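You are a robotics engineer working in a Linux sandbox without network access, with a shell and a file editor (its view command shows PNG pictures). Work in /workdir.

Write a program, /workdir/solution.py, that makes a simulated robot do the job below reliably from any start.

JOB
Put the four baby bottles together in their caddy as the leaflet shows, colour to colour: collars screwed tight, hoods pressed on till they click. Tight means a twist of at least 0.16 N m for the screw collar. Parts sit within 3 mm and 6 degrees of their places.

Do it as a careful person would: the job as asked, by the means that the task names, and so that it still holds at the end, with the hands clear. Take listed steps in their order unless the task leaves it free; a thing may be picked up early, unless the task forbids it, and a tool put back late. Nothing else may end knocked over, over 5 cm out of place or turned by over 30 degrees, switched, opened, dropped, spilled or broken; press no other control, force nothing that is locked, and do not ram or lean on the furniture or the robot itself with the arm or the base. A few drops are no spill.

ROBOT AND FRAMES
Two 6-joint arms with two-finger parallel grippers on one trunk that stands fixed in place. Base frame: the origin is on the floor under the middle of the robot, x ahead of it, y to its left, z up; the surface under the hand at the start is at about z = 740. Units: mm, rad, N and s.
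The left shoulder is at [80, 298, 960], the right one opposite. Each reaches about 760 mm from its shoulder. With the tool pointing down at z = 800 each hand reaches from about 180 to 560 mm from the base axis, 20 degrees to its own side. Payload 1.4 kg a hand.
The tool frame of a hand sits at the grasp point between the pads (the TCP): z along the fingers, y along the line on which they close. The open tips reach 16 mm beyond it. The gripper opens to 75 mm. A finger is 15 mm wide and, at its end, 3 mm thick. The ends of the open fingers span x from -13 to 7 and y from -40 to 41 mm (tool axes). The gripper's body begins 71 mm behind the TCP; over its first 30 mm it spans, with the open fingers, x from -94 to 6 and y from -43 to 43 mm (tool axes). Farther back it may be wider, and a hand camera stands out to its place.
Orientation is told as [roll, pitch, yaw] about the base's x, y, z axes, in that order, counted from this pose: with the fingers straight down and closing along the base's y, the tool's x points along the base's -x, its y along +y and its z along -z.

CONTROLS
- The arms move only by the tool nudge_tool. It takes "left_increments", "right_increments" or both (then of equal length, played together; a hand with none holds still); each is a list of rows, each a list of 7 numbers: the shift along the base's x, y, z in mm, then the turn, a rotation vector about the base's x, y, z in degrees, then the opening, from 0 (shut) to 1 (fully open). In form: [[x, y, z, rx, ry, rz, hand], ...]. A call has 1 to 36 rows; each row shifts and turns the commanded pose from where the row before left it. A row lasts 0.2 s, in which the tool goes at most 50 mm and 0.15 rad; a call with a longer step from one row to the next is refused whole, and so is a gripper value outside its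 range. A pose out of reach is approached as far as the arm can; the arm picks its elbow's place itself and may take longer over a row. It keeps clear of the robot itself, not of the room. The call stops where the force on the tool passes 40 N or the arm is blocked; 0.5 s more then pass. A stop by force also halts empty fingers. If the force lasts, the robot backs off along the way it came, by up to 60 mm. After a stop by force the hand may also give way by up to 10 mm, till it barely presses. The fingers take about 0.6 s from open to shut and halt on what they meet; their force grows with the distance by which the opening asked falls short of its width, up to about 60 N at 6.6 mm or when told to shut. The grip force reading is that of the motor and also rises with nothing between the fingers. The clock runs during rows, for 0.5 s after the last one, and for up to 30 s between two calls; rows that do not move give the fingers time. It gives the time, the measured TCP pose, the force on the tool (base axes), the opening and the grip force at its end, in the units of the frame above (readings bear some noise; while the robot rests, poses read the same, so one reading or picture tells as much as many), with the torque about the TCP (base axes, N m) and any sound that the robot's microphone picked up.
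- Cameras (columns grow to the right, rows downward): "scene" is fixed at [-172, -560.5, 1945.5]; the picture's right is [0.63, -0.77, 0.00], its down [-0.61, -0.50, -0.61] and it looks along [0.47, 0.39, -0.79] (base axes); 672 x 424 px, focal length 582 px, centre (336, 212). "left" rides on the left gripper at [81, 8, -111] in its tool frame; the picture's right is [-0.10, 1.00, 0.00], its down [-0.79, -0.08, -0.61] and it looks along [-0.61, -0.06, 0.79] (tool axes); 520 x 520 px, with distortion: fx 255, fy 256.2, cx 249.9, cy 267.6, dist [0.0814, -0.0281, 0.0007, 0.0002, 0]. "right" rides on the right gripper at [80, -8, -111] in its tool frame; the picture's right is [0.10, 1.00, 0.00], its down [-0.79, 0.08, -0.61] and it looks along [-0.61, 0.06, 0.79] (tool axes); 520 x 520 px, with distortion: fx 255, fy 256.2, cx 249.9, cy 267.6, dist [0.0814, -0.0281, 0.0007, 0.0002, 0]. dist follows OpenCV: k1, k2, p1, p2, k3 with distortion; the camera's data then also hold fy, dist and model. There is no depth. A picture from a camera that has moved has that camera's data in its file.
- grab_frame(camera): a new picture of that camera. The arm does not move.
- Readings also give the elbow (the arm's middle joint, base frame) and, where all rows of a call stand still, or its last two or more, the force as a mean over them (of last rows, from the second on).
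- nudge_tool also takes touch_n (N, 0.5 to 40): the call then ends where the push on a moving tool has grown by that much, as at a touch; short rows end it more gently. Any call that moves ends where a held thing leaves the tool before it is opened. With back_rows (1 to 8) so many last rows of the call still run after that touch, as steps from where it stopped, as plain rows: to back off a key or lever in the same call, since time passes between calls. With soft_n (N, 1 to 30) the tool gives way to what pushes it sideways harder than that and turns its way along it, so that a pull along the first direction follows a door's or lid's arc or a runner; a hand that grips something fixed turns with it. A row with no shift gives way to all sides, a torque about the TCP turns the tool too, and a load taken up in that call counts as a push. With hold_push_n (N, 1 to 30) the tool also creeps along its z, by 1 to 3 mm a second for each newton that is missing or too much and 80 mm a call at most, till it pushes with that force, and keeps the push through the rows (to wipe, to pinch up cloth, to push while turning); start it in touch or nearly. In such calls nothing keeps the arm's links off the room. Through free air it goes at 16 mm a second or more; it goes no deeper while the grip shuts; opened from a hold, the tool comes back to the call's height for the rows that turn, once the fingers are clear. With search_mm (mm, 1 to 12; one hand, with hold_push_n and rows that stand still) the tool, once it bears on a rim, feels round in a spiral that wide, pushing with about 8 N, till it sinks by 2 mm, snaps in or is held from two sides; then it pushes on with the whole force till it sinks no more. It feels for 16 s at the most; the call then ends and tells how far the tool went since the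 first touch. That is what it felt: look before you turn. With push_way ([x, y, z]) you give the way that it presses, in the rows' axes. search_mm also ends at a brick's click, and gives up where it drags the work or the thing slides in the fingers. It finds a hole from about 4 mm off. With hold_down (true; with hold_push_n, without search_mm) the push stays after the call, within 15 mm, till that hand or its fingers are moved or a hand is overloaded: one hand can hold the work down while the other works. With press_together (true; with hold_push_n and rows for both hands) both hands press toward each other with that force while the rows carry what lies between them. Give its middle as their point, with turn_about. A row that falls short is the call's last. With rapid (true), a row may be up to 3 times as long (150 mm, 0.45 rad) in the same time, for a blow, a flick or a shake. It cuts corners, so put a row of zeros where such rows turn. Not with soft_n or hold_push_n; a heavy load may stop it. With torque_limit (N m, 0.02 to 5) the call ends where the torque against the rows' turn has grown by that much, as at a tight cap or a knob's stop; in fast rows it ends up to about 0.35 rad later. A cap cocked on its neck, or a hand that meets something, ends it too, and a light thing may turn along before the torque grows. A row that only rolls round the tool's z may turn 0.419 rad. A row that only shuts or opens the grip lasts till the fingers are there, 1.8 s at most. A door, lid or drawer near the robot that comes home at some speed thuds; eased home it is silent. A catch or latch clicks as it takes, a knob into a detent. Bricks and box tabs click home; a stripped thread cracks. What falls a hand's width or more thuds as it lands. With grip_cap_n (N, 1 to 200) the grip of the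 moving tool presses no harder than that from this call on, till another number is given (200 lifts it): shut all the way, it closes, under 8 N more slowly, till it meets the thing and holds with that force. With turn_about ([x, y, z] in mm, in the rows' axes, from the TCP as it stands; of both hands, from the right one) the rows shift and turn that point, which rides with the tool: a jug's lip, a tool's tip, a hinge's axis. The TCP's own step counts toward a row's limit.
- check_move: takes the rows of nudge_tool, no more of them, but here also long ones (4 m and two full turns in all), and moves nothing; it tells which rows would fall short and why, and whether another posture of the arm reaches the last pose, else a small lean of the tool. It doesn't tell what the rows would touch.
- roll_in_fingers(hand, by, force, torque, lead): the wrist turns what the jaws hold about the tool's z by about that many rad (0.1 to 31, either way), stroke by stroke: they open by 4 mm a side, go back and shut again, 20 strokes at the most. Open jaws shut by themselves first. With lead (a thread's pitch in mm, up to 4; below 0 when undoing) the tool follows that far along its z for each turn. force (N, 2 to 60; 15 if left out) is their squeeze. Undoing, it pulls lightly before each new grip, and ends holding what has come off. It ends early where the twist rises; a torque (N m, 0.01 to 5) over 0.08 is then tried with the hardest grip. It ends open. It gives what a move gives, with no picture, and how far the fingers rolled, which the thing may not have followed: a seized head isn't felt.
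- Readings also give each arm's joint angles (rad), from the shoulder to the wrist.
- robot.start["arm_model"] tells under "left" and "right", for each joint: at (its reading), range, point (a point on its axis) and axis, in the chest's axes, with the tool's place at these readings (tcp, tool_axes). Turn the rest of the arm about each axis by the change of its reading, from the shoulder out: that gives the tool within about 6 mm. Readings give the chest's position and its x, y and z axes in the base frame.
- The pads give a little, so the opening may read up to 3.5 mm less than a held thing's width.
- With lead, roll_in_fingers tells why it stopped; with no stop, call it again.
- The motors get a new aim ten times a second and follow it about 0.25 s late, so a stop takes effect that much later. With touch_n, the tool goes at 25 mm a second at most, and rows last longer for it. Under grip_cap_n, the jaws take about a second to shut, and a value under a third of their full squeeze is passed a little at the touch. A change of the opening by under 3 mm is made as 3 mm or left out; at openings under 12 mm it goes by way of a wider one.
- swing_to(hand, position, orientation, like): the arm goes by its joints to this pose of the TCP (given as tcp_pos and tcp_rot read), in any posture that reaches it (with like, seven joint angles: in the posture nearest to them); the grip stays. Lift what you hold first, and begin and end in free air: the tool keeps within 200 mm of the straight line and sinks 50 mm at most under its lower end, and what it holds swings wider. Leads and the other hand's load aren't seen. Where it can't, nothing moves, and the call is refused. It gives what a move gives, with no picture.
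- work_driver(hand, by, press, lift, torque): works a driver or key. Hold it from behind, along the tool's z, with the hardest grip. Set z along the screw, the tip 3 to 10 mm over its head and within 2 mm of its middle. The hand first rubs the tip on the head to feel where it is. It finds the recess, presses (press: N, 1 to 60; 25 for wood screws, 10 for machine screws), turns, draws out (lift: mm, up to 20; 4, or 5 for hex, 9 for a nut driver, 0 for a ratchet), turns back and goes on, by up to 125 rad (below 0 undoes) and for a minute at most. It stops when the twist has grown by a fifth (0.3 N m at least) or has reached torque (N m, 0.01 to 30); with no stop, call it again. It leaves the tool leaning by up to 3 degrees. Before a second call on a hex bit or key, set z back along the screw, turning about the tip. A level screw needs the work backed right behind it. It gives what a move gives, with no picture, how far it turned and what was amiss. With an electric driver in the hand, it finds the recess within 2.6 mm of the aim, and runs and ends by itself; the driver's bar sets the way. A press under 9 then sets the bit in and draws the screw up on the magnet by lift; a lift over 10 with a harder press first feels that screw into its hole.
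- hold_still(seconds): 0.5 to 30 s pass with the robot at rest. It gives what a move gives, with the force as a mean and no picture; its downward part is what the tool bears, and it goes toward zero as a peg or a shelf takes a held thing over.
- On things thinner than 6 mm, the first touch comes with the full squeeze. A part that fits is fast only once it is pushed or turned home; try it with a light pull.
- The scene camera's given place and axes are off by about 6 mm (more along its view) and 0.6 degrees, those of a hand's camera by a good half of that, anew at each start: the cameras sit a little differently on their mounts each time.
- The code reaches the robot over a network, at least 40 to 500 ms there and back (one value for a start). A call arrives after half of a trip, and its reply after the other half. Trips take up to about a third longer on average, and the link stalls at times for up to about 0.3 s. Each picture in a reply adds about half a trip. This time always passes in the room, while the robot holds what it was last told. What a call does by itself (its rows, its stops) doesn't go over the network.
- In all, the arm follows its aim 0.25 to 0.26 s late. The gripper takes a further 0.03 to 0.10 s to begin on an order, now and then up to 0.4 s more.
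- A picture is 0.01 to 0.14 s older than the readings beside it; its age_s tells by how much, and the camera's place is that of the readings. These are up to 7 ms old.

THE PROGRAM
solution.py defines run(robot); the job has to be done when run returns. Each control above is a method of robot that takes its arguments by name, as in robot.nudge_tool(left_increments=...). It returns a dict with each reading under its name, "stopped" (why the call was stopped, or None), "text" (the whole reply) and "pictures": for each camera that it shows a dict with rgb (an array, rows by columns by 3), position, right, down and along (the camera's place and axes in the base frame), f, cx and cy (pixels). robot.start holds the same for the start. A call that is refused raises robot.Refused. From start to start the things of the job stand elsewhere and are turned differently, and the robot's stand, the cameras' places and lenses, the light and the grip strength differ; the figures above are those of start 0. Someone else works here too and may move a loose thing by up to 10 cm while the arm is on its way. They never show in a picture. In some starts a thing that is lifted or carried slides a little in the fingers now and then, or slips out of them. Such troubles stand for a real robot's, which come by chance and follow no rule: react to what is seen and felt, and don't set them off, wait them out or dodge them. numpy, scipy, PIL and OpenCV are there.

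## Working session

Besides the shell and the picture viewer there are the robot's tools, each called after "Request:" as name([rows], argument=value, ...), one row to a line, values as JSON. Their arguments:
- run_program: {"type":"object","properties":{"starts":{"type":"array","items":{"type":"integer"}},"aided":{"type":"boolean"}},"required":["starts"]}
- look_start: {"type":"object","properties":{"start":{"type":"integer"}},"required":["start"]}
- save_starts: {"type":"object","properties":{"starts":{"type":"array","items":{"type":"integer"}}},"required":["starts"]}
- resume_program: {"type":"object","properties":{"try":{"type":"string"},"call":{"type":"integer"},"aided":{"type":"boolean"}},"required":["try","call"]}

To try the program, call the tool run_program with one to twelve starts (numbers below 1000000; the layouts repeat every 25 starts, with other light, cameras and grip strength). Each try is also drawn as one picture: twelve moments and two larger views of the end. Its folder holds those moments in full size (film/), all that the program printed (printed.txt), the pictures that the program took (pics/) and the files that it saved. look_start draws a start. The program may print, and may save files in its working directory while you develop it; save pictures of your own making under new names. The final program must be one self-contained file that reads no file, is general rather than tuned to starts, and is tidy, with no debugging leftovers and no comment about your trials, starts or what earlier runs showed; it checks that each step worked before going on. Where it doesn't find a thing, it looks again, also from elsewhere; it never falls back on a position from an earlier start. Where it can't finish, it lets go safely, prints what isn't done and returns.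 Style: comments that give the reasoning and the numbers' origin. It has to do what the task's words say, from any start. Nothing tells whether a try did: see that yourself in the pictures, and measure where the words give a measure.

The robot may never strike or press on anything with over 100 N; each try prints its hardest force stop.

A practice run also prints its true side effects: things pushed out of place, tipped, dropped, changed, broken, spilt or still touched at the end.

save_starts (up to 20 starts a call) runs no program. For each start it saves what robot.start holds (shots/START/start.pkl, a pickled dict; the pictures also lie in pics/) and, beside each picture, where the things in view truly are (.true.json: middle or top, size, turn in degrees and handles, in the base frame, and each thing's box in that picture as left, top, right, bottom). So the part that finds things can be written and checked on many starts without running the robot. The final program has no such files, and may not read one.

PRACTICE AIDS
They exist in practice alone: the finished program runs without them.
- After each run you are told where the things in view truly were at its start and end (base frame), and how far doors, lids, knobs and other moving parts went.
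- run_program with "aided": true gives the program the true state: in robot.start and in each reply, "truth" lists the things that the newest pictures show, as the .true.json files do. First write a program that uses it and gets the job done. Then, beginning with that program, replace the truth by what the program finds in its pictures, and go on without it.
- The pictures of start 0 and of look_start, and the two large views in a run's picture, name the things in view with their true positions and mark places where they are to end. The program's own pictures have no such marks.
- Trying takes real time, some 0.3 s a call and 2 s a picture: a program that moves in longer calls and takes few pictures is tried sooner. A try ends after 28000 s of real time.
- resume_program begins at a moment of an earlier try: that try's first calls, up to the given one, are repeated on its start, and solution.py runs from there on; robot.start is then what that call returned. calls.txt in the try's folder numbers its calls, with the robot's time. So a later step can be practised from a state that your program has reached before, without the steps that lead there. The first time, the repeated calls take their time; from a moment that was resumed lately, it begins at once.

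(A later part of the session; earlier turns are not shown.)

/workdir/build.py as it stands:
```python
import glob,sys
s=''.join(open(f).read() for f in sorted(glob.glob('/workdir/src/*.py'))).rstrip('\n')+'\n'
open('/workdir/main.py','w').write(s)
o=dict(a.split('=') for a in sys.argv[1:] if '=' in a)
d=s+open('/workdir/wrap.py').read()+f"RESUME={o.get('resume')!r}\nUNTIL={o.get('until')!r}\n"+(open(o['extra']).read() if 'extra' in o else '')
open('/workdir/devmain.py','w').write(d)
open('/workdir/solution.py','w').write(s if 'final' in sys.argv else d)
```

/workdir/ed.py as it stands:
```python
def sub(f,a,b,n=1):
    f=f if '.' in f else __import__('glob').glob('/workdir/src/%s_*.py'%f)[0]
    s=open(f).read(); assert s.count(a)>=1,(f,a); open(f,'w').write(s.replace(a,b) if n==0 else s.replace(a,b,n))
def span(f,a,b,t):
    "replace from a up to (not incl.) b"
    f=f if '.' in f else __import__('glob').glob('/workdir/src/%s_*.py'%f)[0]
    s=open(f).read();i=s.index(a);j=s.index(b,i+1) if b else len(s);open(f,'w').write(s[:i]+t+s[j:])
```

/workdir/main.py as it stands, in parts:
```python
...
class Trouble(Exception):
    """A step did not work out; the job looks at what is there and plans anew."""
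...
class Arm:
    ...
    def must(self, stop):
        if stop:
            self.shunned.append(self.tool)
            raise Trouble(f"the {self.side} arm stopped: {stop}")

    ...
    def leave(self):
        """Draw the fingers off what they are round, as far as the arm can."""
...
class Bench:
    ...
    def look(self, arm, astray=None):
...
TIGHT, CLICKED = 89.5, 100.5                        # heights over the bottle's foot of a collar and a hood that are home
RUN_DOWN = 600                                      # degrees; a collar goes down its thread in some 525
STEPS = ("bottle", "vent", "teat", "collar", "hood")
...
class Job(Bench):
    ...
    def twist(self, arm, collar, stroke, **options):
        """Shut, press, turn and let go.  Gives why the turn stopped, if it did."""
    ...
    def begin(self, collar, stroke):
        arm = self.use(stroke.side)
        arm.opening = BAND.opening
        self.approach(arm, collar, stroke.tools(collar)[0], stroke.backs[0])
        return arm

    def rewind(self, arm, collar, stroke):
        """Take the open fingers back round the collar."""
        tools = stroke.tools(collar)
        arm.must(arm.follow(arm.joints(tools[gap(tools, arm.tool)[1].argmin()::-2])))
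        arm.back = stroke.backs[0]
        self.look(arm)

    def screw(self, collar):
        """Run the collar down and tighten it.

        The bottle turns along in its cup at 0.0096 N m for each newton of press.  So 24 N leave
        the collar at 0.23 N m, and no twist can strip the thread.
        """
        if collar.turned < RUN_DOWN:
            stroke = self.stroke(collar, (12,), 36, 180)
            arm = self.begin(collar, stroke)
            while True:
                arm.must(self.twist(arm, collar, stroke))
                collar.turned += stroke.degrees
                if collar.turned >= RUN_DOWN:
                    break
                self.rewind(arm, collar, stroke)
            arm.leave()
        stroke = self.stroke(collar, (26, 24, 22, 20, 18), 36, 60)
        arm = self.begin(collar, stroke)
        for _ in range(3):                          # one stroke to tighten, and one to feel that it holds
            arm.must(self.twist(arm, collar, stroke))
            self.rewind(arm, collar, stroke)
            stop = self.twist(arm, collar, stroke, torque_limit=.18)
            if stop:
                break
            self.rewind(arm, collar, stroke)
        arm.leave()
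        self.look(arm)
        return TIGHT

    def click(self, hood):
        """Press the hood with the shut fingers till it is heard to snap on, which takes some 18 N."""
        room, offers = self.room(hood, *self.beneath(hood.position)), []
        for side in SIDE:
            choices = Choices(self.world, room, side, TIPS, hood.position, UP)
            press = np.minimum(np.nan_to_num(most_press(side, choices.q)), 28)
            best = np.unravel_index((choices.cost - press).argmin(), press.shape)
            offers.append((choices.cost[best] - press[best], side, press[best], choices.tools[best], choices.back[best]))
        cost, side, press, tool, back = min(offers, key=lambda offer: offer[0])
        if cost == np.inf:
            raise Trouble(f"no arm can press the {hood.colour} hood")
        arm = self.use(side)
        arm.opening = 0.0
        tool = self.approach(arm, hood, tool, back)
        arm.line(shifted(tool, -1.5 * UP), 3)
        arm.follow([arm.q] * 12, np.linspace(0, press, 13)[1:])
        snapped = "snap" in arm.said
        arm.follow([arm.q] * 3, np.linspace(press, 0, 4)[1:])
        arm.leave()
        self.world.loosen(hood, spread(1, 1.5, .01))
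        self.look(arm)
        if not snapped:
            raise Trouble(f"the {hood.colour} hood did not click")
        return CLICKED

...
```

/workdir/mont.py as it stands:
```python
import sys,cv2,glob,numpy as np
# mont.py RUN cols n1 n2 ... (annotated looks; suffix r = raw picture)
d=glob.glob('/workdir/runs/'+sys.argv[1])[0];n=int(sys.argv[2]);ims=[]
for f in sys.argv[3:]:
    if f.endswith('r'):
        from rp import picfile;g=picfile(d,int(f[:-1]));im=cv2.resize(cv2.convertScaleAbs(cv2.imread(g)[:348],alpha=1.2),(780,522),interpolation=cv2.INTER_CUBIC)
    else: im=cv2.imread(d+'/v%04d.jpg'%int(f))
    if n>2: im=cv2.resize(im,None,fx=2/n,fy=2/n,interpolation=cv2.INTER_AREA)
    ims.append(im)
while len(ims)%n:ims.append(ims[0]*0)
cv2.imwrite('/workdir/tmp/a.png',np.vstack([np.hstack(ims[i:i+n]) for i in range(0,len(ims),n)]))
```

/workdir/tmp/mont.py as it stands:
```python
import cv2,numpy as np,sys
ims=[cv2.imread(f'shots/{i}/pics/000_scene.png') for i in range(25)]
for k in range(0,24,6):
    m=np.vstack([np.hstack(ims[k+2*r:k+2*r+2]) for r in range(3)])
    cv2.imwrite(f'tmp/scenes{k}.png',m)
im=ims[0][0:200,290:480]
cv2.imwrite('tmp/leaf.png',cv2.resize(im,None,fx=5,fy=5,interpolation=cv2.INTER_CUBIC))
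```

```bash
cd /workdir && grep -h "!!" runs/04[0-2]*/log.txt | cut -c1-200 | sed 's/^ *[0-9]* *[0-9]* *//' | sort | uniq -c | sort -rn | head; cat ed.py; tail -30 runs/041_start12/log.txt | cut -c1-220
```

```text
      3 !! stopped in row 3 (right hand): the torque grew by the amount asked; the commanded pose is now the measured one []
      3 !! stopped in row 3 (left hand): the torque grew by the amount asked; the commanded pose is now the measured one []
      2 !! stopped in row 6 (right hand): the torque grew by the amount asked; the commanded pose is now the measured one []
      1 !! stopped in row 5 (right hand): the torque grew by the amount asked; the commanded pose is now the measured one []
      1 !! stopped in row 4 (right hand): the torque grew by the amount asked; the commanded pose is now the measured one []
def sub(f,a,b,n=1):
    f=f if '.' in f else __import__('glob').glob('/workdir/src/%s_*.py'%f)[0]
    s=open(f).read(); assert s.count(a)>=1,(f,a); open(f,'w').write(s.replace(a,b) if n==0 else s.replace(a,b,n))
def span(f,a,b,t):
    "replace from a up to (not incl.) b"
    f=f if '.' in f else __import__('glob').glob('/workdir/src/%s_*.py'%f)[0]
    s=open(f).read();i=s.index(a);j=s.index(b,i+1) if b else len(s);open(f,'w').write(s[:i]+t+s[j:])
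 474    851   twist None {} teal collar [487.8  34.1 843.1] t0 s4 true-est [-6.8 -0.1 -0.1] tilt 0
 477    860   look l n2 | -teal collar [487.8  34.2 843.1] t0 s4 true-est [-6.8 -0.2 -1.1] tilt 0
 480    868   shut 52.1 49.6
 481    870   press 8.0 4 F [-0.6, 1.2, 7.3] M [-0.03, -0.07, -0.01] tcp [484.   30.2 862. ] w 52.1
 482    878   press 8 36 F [-3.4, 0.4, 6.1] M [0.03, 0.04, 0.05] tcp [487.6  38.8 859.9] w 52.1
 483    879   press 5.333333333333334 3 F [-9.6, 3.0, 0.2] M [-0.02, -0.03, 0.06] tcp [488.6  38.5 861.7] w 52.1
 485    882   twist None {} teal collar [487.8  34.2 843.1] t0 s4 true-est [-6.8 -0.2 -1.1] tilt 0
 488    891   look l n2 | -teal collar [487.8  34.2 843.1] t0 s4 true-est [-6.8 -1.2 -3.1] tilt 0
 491    898   shut 52.1 49.9
 492    900   press 8.0 4 F [1.7, -2.2, 8.7] M [0.11, -0.09, 0.05] tcp [483.5  31.8 863.2] w 52.1
 493    908   press 8 36 F [-3.4, 0.7, 7.4] M [0.01, -0.02, 0.07] tcp [490.2  43.  861.6] w 52.1
 494    910   press 5.333333333333334 3 F [2.2, -1.2, -0.2] M [0.07, -0.05, 0.0] tcp [490.1  41.7 863.1] w 52.1
 496    912   twist None {} teal collar [487.8  34.2 843.1] t0 s4 true-est [-6.8 -1.2 -3.1] tilt 0
 499    921   look l n2 | -teal collar [487.9  34.2 843.1] t0 s4 true-est [-6.9 -0.2 -4.1] tilt 0
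 502    930   settle 3 off [-0.   0.8 -0.2]
 503    931   shut 51.8 50.3
 504    933   press 8.0 4 F [2.1, -2.4, 8.9] M [0.06, -0.1, -0.01] tcp [484.6  32.1 862.6] w 51.8
 505    941   press 8 36 F [-4.2, 0.7, 5.8] M [0.01, 0.0, 0.1] tcp [490.5  37.4 861.9] w 51.8
 506    943   press 5.333333333333334 3 F [5.6, -1.7, 1.1] M [0.06, 0.03, -0.02] tcp [489.8  35.9 864. ] w 51.8
 508    945   twist None {} teal collar [487.9  34.2 843.1] t0 s4 true-est [-6.9 -0.2 -4.1] tilt 0
 511    954   look l n2 | -teal collar [487.9  34.2 843.1] t0 s4 true-est [-5.9 -2.2 -5.1] tilt 0
 512    957   shut 51.8 50.0
 513    958   press 8.0 4 F [3.7, -4.5, 9.4] M [0.08, -0.15, 0.04] tcp [484.4  32.4 861.4] w 51.8
 514    966   press 8 36 F [-4.6, 1.3, 6.8] M [0.01, 0.04, 0.13] tcp [489.   38.8 860.3] w 51.8
 515    968   press 5.333333333333334 3 F [3.8, -0.7, -0.3] M [0.01, 0.03, -0.03] tcp [488.   36.7 862. ] w 51.8
 517    971   twist None {} teal collar [487.9  34.2 843.1] t0 s4 true-est [-5.9 -2.2 -5.1] tilt 0
 520    980   look l n3 | -teal collar [487.9  34.2 843.1] t0 s4 true-est [-6.9 -2.2 -5.1] tilt 0
 522    983   look l n4 | +teal collar [486.1  30.3 840.2] t1 s5 true-est [-5.1  1.7 -2.2] tilt 0
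 522    983 == down real 171 wait 164
 522    983 END
```

```bash
cd /workdir && cat > tmp/e.py <<'EOF'
from ed import *
span('8','    def screw(self, collar):','    def click(self, hood):','''    def screw(self, collar):
        """Run the collar down and tighten it.

        The bottle turns along in its cup at about 0.0085 N m for each newton of press.  So 24 N
        leave the collar at 0.2 N m, and no stroke can strip the thread.
        """
        if collar.turned < RUN_DOWN:
            stroke = self.stroke(collar, (12,), 36, 180)
            arm = self.begin(collar, stroke)
            while True:
                arm.must(self.twist(arm, collar, stroke))
                collar.turned += stroke.degrees
                if collar.turned >= RUN_DOWN:
                    break
                self.rewind(arm, collar, stroke)
            arm.leave()
        stroke = self.stroke(collar, (28, 26, 24, 22, 20), 36, 60)
        arm, tight = self.begin(collar, stroke), False
        for count in range(6):                      # two strokes to tighten, then others to feel that it holds
            if count:
                self.rewind(arm, collar, stroke)
            stop = self.twist(arm, collar, stroke, **({"torque_limit": TWIST} if count > 1 else {}))
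            tight = "torque" in (stop or "")
            if tight:
                break
            arm.must(stop)
        arm.leave()
        self.look(arm)
        if not tight:
            raise Trouble(f"the {collar.colour} collar does not get tight")
        return TIGHT

''')
sub('8','RUN_DOWN = 600 ','TWIST = .17                                         # N m; the job asks for 0.16\nRUN_DOWN = 600 ')
sub('8','tries=4','tries=8')
EOF
./py tmp/e.py && python3 build.py resume=041_start12:522
```

```text
(no output)
```

Request:
resume_program(try="041_start12", call=522, aided=true)

```text
start 12: the program ran to its end; ended at 2423 s after 640 calls; force stops 0; side effects: none; picture: runs/043_start12/film.png
truly, at the start (base frame, mm): bottle caddy middle [482.0, -90.0, 756.0], turned -90.0 degrees; baby bottle middle [360.0, -39.0, 790.0], turned -79.0 degrees; vent tube middle [544.0, -555.0, 753.0], turned -76.0 degrees; teat middle [272.0, -315.0, 760.0], turned -85.0 degrees; baby bottle middle [355.0, 74.0, 790.0], turned -128.0 degrees; vent tube middle [456.0, -559.0, 753.0], turned -66.0 degrees; teat middle [541.0, -379.0, 760.0], turned 64.0 degrees; baby bottle middle [674.0, 293.0, 790.0], turned 121.0 degrees; vent tube middle [341.0, -315.0, 753.0], turned 74.0 degrees; teat middle [398.0, -237.0, 760.0], turned 39.0 degrees; baby bottle middle [402.0, 231.0, 790.0], turned 36.0 degrees; vent tube middle [267.0, -540.0, 753.0], turned -174.0 degrees; teat middle [593.0, -269.0, 760.0], turned 96.0 degrees; screw collar middle [253.0, -389.0, 749.0], turned -17.0 degrees; bottle hood middle [292.0, 360.0, 764.0], turned -180.0 degrees; screw collar middle [261.0, -33.0, 749.0], turned 122.0 degrees
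truly, at the end (base frame, mm): bottle caddy middle [482.0, -90.0, 756.0], turned -90.0 degrees; baby bottle middle [484.0, 33.0, 798.0], turned -117.0 degrees; vent tube middle [480.0, -213.0, 816.0], turned -135.0 degrees; teat middle [480.0, -213.0, 870.0], turned -8.0 degrees; baby bottle middle [484.0, -49.0, 798.0], turned -46.0 degrees; vent tube middle [483.0, -49.0, 816.0], turned 166.0 degrees; teat middle [480.0, -132.0, 870.0], turned 131.0 degrees; baby bottle middle [480.0, -132.0, 798.0], turned 102.0 degrees; vent tube middle [485.0, 33.0, 816.0], turned 86.0 degrees; teat middle [484.0, 33.0, 870.0], turned 36.0 degrees; baby bottle middle [480.0, -214.0, 798.0], turned 41.0 degrees; vent tube middle [480.0, -132.0, 816.0], turned 108.0 degrees; teat middle [483.0, -49.0, 870.0], turned -151.0 degrees; screw collar middle [484.0, 33.0, 846.0], turned 113.0 degrees; bottle hood middle [292.0, 360.0, 764.0], turned -180.0 degrees; screw collar middle [484.0, -49.0, 846.0], turned 28.0 degrees
Trying again: a place is out of reach.
Trying again: a place is out of reach.
Trying again: a place is out of reach.
Trying again: the purple hood did not click.
Trying again: the purple hood did not click.
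Trying again: the purple hood did not click.
Trying again: the purple hood did not click.
Trying again: the purple hood did not click.
Giving up: too many tries went wrong.
Not done on the teal bottle: hood.
Not done on the pink bottle: hood.
Not done on the yellow bottle: hood.
Not done on the purple bottle: hood.
END calls 1162 clock 2423 real 1025 wait 988
```

```bash
cd /workdir && W=190 ./lg 043_start12 522 1200 "==|TROUBLE|twist|stroke|seated|take|!!" | head -150
```

```text
 522 983 == fit bottle real 0 wait 0
 522 983 == fit vent real 0 wait 0
 522 983 == fit teat real 0 wait 0
 522 983 == fit collar real 0 wait 0
 522 983 seated True [-1. -2.2 91.5] teal collar [486.1 30.3 840.2] t1 s5
 522 983 stroke left lean 30.0 deg 144 N 12
 536 1012 twist None {} teal collar [486.5 30.9 838.7] t1 s8 T [-5.5 1.1 -0.7] tilt 0
 547 1043 twist None {} teal collar [486.5 30.9 838.5] t1 s8 T [-5.5 1.1 -0.5] tilt 0
 561 1081 twist None {} teal collar [486.5 30.9 838.6] t1 s8 T [-5.5 2.1 -0.6] tilt 0
 572 1112 twist None {} teal collar [486.5 30.9 838.6] t1 s8 T [-5.5 1.1 -1.6] tilt 0
 582 1140 twist None {} teal collar [486.6 30.9 838.6] t1 s8 T [-3.6 1.1 -1.6] tilt 0
 583 1142 stroke left lean 18.0 deg 60 N 24
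 599 1177 twist None {} teal collar [487.2 31.7 837.7] t0 s11 T [-6.2 0.3 -0.7] tilt 0
 609 1198 twist None {} teal collar [488.8 34.4 836.7] t0 s12 T [-5.8 -0.4 0.3] tilt 0
 622 1229 twist None {'torque_limit': 0.17} teal collar [488. 34.6 837.8] t1 s13 T [-6. -0.6 -0.8] tilt 0
 628 1242 !! stopped in row 4 (left hand): the torque grew by the amount asked; the commanded pose is now the measured one []
 629 1243 twist stopped in row 4 (left hand): the torque grew by the amount asked; the commanded pose is now the measured one {'torque_limit': 0.17} teal collar [489.2 34.4 837.4] t1 s14 T [
 631 1245 == fit collar real 187 wait 183
 633 1254 take grip 3 lean 12.0 cost 0.1 0.0 seat [490.1 -130. 843.4]
 659 1305 == fit collar real 221 wait 215
 659 1305 seated True [-1.1 -0.2 95.8] yellow collar [489. -130.2 844.2] t1 s2
 659 1305 stroke right lean 12.0 deg 180 N 12
 675 1344 twist None {} yellow collar [490.1 -129.8 843.1] t0 s4 
 686 1377 twist None {} yellow collar [489. -129.8 841.2] t1 s5 
 701 1419 twist None {} yellow collar [487.7 -129.7 839.] t1 s6 
 714 1457 twist None {} yellow collar [488. -130.9 837.7] t1 s7 
 715 1459 stroke right lean 6.0 deg 60 N 26
 732 1496 twist None {} yellow collar [488.8 -130.8 838.4] t1 s10 
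 741 1515 twist None {} yellow collar [487.4 -132. 837.1] t0 s11 
 747 1527 !! stopped in row 3 (right hand): the torque grew by the amount asked; the commanded pose is now the measured one []
 748 1528 twist stopped in row 3 (right hand): the torque grew by the amount asked; the commanded pose is now the measured one {'torque_limit': 0.17} yellow collar [487.7 -132.1 837.3] t0 s1
 750 1531 == fit collar real 360 wait 351
 750 1531 take grip 3 lean 18.0 cost 0.1 0.1 seat [490.1 -48. 843.]
 771 1573 == fit collar real 385 wait 374
 771 1573 seated True [-2.3 -1.7 95.5] pink collar [487.8 -49.5 843.5] t1 s2
 771 1573 stroke right lean 30.0 deg 156 N 12
 786 1609 twist None {} pink collar [488.6 -49.7 843.4] t1 s5 T [-6.6 0.7 -0.4] tilt 0
 800 1647 twist None {} pink collar [489.5 -50.1 842.] t0 s6 T [-7.5 1.1 0.] tilt 0
 815 1687 twist None {} pink collar [489.8 -51.2 840.4] t0 s7 T [-7.8 1.2 -0.4] tilt 0
 826 1717 twist None {} pink collar [489.7 -51.3 838.6] t0 s8 T [-7.7 1.3 -0.6] tilt 0
 827 1720 stroke right lean 18.0 deg 60 N 24
 841 1750 twist None {} pink collar [490. -49.2 838.] t0 s11 T [-7. 1.2 0.] tilt 0
 852 1774 twist None {} pink collar [490.3 -48.3 837.5] t0 s12 T [-7.3 1.3 -0.5] tilt 0
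 858 1792 !! stopped in row 14 (right hand): the torque grew by the amount asked; the commanded pose is now the measured one []
 859 1793 twist stopped in row 14 (right hand): the torque grew by the amount asked; the commanded pose is now the measured one {'torque_limit': 0.17} pink collar [489.9 -49.3 836.8] t0 s13 
 861 1795 == fit collar real 555 wait 541
 861 1795 take grip 3 lean 36.0 cost 0.5 0.3 seat [490.8 -212.9 842.8]
 904 1879 == fit collar real 618 wait 601
 904 1879 seated True [-0.8 -0.2 94.7] purple collar [490.4 -213.2 842.5] t1 s2
 904 1879 stroke right lean 6.0 deg 180 N 12
 918 1914 twist None {} purple collar [490.3 -213.1 843.] t1 s5 
 929 1946 twist None {} purple collar [490.7 -212.3 841.6] t1 s6 
 940 1979 twist None {} purple collar [487.7 -212.3 839.5] t1 s7 
 954 2019 twist None {} purple collar [488.9 -211.2 837.7] t1 s8 
 955 2021 stroke right lean 6.0 deg 60 N 28
 969 2052 twist None {} purple collar [489. -212.5 837.8] t1 s11 
 978 2070 twist None {} purple collar [488. -212. 837.2] t1 s12 
 984 2082 !! stopped in row 3 (right hand): the torque grew by the amount asked; the commanded pose is now the measured one []
 985 2084 twist stopped in row 3 (right hand): the torque grew by the amount asked; the commanded pose is now the measured one {'torque_limit': 0.17} purple collar [487. -212. 837.6] t1 s13 
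 987 2087 == fit collar real 784 wait 764
 987 2087 == fit hood real 784 wait 764
 987 2087 take grip 5 lean 12.0 cost 0.0 0.0 seat [487.5 -213.7 849.8]
 997 2106 TROUBLE a place is out of reach
1009 2130 == fit hood real 814 wait 791
1009 2130 take grip 5 lean 6.0 cost 0.0 0.0 seat [487.3 -213.4 849.8]
1023 2159 TROUBLE a place is out of reach
1037 2189 == fit hood real 852 wait 826
1037 2189 take grip 5 lean 6.0 cost 0.0 0.0 seat [487.2 -213.4 849.8]
1048 2208 TROUBLE a place is out of reach
1062 2236 == fit hood real 883 wait 855
1062 2236 take grip 5 lean 6.0 cost 0.0 0.0 seat [487.2 -213.4 849.8]
1090 2294 == fit hood real 923 wait 892
1090 2294 seated True [-1.2 -0.8 101.] purple hood [486.4 -214.4 848.8] t2 s2
1097 2308 !! None ['heard: snap']
1104 2322 TROUBLE the purple hood did not click
1106 2325 == fit hood real 948 wait 915
1106 2325 seated True [-1.7 -0.3 100.6] purple hood [486. -213.7 848.5] t3 s6
1117 2344 TROUBLE the purple hood did not click
1119 2347 == fit hood real 965 wait 931
1119 2347 seated True [-1.6 0. 100.7] purple hood [486.2 -213.4 848.5] t3 s10
1131 2368 TROUBLE the purple hood did not click
1133 2371 == fit hood real 983 wait 948
1133 2371 seated True [-1.5 -0.2 100.5] purple hood [486.3 -213.6 848.3] t3 s14
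1145 2392 TROUBLE the purple hood did not click
1147 2395 == fit hood real 999 wait 964
1147 2395 seated True [-1.4 -0.1 100.2] purple hood [486.4 -213.5 848.1] t3 s18
1162 2423 TROUBLE the purple hood did not click
1162 2423 TROUBLE too many tries went wrong
```

```bash
cd /workdir && W=200 ./lg 043_start12 987 1106 "" ; W=200 ./lg 043_start12 583 631 "press|shut"
```

```text
 987 2087 look r n5 | +purple collar [487.3 -213.7 836.8] t1 s14 
 987 2087 == fit collar real 784 wait 764
 987 2087 == fit hood real 784 wait 764
 987 2087 take grip 5 lean 12.0 cost 0.0 0.0 seat [487.5 -213.7 849.8]
 987 2087 approach right purple hood [250.2 172. 739.6] t0 s18 q [120. 108. 101. 82. 158. 4.]
 990 2095 look r n2 | +purple hood [250.3 172. 739.6] t0 s19 
 992 2098 look r n2 | +purple hood [250.3 172. 739.6] t0 s20 
 994 2102 look r n1 | +purple hood [250.3 172. 739.6] t0 s21 
 995 2105 shut 49.2 16.3
 996 2106 line [1.2 -0.1 -82.2] w 48.8
 997 2106 look r n1 load ok in [-1.3 0.6 23.8] a2.3 w48.8 at [251.9 175.5 760.] | Xpurple hood [250.3 172. 739.6] t0 s21 
 997 2106 put q [21. 62. 142. 89. 157. -4.]
 997 2106 TROUBLE a place is out of reach
 998 2106 look r n1 load ok in [-0.5 0.8 21.7] a-2.9 w48.8 at [251.2 174.3 761.8] | -purple bottle [487.5 -213.7 747.8] t0 s63 T [-7.5 -0.3 0.2] tilt 0
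 998 2106 put q [90. 90. 138. 64. 157. -0.]
1000 2112 look r n1 load ok in [0.7 1.1 30.5] a-14.9 w48.5 at [355. 60. 758.8] 
1003 2121 settle 3 off [0. -0.5 -1.5]
1009 2130 look r n4 | +purple hood [360.6 50.9 739.9] t0 s2 
1009 2130 == fit hood real 814 wait 791
1009 2130 take grip 5 lean 6.0 cost 0.0 0.0 seat [487.3 -213.4 849.8]
1009 2130 approach right purple hood [360.6 50.9 739.9] t0 s2 q [88. 99. 121. 83. 156. -3.]
1011 2134 look r n3 | +purple hood [360.8 51. 739.9] t0 s3 
1013 2137 look r n1 | +purple hood [360.8 50.9 739.9] t0 s4 
1015 2141 look r n1 | +purple hood [360.9 51. 739.9] t0 s5 
1020 2154 settle 5 off [-0.5 0.5 1.5]
1021 2156 shut 49.8 14.4
1022 2159 line [1.2 0.9 -80.7] w 48.8
1023 2159 look r n1 load ok in [-1.2 0.7 19.6] a5.5 w48.8 at [362.9 53.8 764.6] | Xpurple hood [360.9 51. 739.9] t0 s5 
1023 2159 put q [21. 73. 123. 106. 157. -4.]
1023 2159 TROUBLE a place is out of reach
1024 2159 look r n1 load ok in [-3.7 1.1 29.1] a-2.9 w48.8 at [364.8 56.6 755.4] | -purple bottle [487.3 -213.4 747.8] t0 s63 T [-7.3 -0.6 0.2] tilt 0
1024 2159 put q [38. 35. 239. 30. 158. 0.]
1026 2165 look r n0 load ok in [-1.8 0.5 19.3] a13.3 w48.8 at [291.4 -209.3 775.1] 
1032 2182 settle 5 off [0.1 0.5 2.1]
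1037 2189 look r n2 | +purple hood [292.2 -211.7 740.] t0 s2 
1037 2189 == fit hood real 852 wait 826
1037 2189 take grip 5 lean 6.0 cost 0.0 0.0 seat [487.2 -213.4 849.8]
1037 2189 approach right purple hood [292.2 -211.7 740.] t0 s2 q [38. 34. 240. 30. 158. -0.]
1040 2194 look r n2 | +purple hood [292.6 -212. 739.9] t0 s3 
1042 2198 look r n2 | +purple hood [292.6 -211.7 739.7] t0 s4 
1044 2201 look r n1 | +purple hood [292.7 -211.8 739.7] t0 s5 
1046 2207 shut 49.5 15.8
1047 2208 line [0.5 0.3 -80.8] w 48.8
1048 2208 look r n0 load ok in [-1.2 0.3 20.9] a13.1 w48.8 at [295. -210.6 762.8] | Xpurple hood [292.7 -211.8 739.7] t0 s5 
1048 2208 put q [21. 74. 124. 107. 157. -4.]
1048 2208 TROUBLE a place is out of reach
1049 2208 look r n0 load UNSEEN in [-1.2 0.3 20.9] a13.1 w48.8 at [295. -210.6 762.8] | -purple bottle [487.2 -213.4 747.8] t0 s63 T [-7.2 -0.6 0.2] tilt 0
1049 2208 put q [38. 35. 239. 30. 158. 0.]
1051 2213 look r n0 load UNSEEN in [-1.2 0.3 20.9] a13.1 w48.8 at [294.8 -210.1 764.3] 
1057 2229 settle 5 off [0.6 -0.1 1.5]
1062 2236 look r n2 | +purple hood [294. -208.5 740.] t0 s2 
1062 2236 == fit hood real 883 wait 855
1062 2236 take grip 5 lean 6.0 cost 0.0 0.0 seat [487.2 -213.4 849.8]
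1062 2236 approach right purple hood [294. -208.5 740.] t0 s2 q [34. 35. 240. 31. 163. 48.]
1064 2241 look r n2 | +purple hood [294.2 -209.2 740.] t0 s3 
1067 2247 look r n2 | +purple hood [294.3 -209.1 739.9] t0 s4 
1070 2254 look r n2 | +purple hood [294.3 -209.2 739.7] t0 s5 
1072 2259 shut 48.8 17.4
1073 2261 line [-0.6 0.6 -81.9] w 48.8
1074 2261 look r n1 load ok in [1.5 1.2 22.4] a-3.5 w48.8 at [296.8 -207.1 759.9] | Xpurple hood [294.3 -209.2 739.7] t0 s5 
1074 2261 put q [21. 74. 124. 107. 157. -4.]
1076 2267 look r n4 load ok in [0.2 0.6 22.4] a-0.8 w48.8 at [486.4 -214. 904.1] | +purple bottle [487.3 -213.4 747.8] t0 s64 T [-7.3 -0.6 0.2] tilt 0
1079 2274 look r n3 load ok in [2.9 -0. 21.7] a-6.5 w52.8 at [483.6 -215.1 859.4] | +purple bottle [487.5 -213.6 747.8] t0 s65 T [-7.5 -0.4 0.2] tilt 0
1084 2287 settle 5 off [-0.3 0.9 -0.4]
1085 2287 look r n4 load ok in [3. -0. 21.7] a-6.6 w52.8 at [488.2 -213.4 859.] | +purple bottle [487.5 -213.6 747.8] t0 s66 T [-7.5 -0.4 0.2] tilt 0
1086 2290 line [-0.3 -0.4 -1.2] w 52.8
1090 2294 look r n5 | +purple bottle [487.6 -213.6 747.9] t0 s67 T [-7.6 -0.4 0.1] tilt 0 | +purple hood [486.4 -214.4 848.8] t2 s2 
1090 2294 == fit hood real 923 wait 892
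1090 2294 seated True [-1.2 -0.8 101.] purple hood [486.4 -214.4 848.8] t2 s2
1090 2294 approach right purple hood [486.4 -214.4 848.8] t2 s2 q [20. 59. 131. 103. 157. -5.]
1092 2297 look r n5 | +purple hood [486.3 -214.3 848.7] t2 s3 
1094 2301 look r n5 | +purple hood [486.3 -214.2 848.3] t3 s4 
1096 2305 look r n5 | +purple hood [486.3 -214.2 848.5] t3 s5 
1097 2308 !! None ['heard: snap']
1099 2313 settle 3 off [0.7 1. 0.7]
1101 2318 press 28.0 12 F [-1.2, 0.5, 25.5] M [0.02, -0.04, -0.06] tcp [481.8 -216. 905.2] w 0.0
1102 2319 press 18.666666666666664 3 F [8.5, 2.7, 4.0] M [-0.07, 0.04, -0.05] tcp [485.4 -215.5 914.3] w 0.0
1104 2322 look r n5 | +purple hood [486. -213.7 848.5] t3 s6 
1104 2322 TROUBLE the purple hood did not click
1106 2325 == fit hood real 948 wait 915
1106 2325 seated True [-1.7 -0.3 100.6] purple hood [486. -213.7 848.5] t3 s6
1106 2325 approach right purple hood [486. -213.7 848.5] t3 s6 q [21. 58. 131. 103. 157. -5.]
 594 1168 shut 53.8 50.1
 595 1169 press 24.0 4 F [-1.6, 1.1, 21.7] M [-0.1, -0.22, 0.0] tcp [483.6 35. 853.2] w 53.8
 596 1173 press 24 15 F [3.3, -1.9, 23.0] M [-0.17, -0.02, 0.26] tcp [485.2 38.2 850.5] w 53.8
 597 1175 press 16.0 3 F [-9.5, 6.3, 0.1] M [-0.06, -0.03, -0.02] tcp [487. 36.8 855.8] w 53.8
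 604 1189 shut 53.8 49.7
 605 1190 press 24.0 4 F [2.1, -0.6, 23.4] M [0.19, 0.0, 0.02] tcp [482.3 36.6 852.1] w 53.8
 606 1194 press 24 15 F [-3.1, 0.5, 22.2] M [0.09, -0.32, 0.15] tcp [486.7 39.1 853.2] w 53.8
 607 1196 press 16.0 3 F [-9.2, 5.4, -0.4] M [-0.03, -0.1, 0.02] tcp [488.7 37.7 857.4] w 53.8
 617 1217 shut 53.8 49.8
 618 1219 press 24.0 4 F [0.7, -1.9, 22.6] M [0.12, -0.02, 0.04] tcp [483.3 38.2 851.9] w 53.8
 619 1225 press 24 15 F [-2.9, 0.2, 22.6] M [-0.1, -0.16, 0.15] tcp [486.8 39.2 852.6] w 53.8
 620 1226 press 16.0 3 F [3.6, -1.7, 0.3] M [0.01, 0.03, 0.04] tcp [488. 38.1 856.4] w 53.8
 626 1238 shut 53.8 49.6
 627 1240 press 24.0 4 F [1.9, -2.4, 23.4] M [-0.06, -0.16, 0.1] tcp [485.2 36.3 853.7] w 53.8
 628 1242 press 24 15 F [2.7, -1.9, 0.7] M [-0.04, -0.05, 0.01] tcp [487.5 33.5 858.6] w 53.8
```

```bash
cd /workdir && ls runs/043_start12 | head -20; sed -n '1,3p' runs/043_start12/calls.txt; grep -n "snap" runs/043_start12/calls.txt | head; ./py mont.py 043_start12 4 994 997 998 1000 1074 1076 1079 1085 1090 1094 1096 1104
```

```text
a.txt
calls.txt
ck0522.pk
ck0631.pk
ck0659.pk
ck0750.pk
ck0771.pk
ck0861.pk
ck0904.pk
ck0987.pk
ck1009.pk
ck1037.pk
ck1062.pk
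ck1090.pk
ck1106.pk
ck1119.pk
ck1133.pk
ck1147.pk
film
film.png
1 3.0 s nudge_tool
2 4.1 s swing_to
3 7.8 s nudge_tool
```

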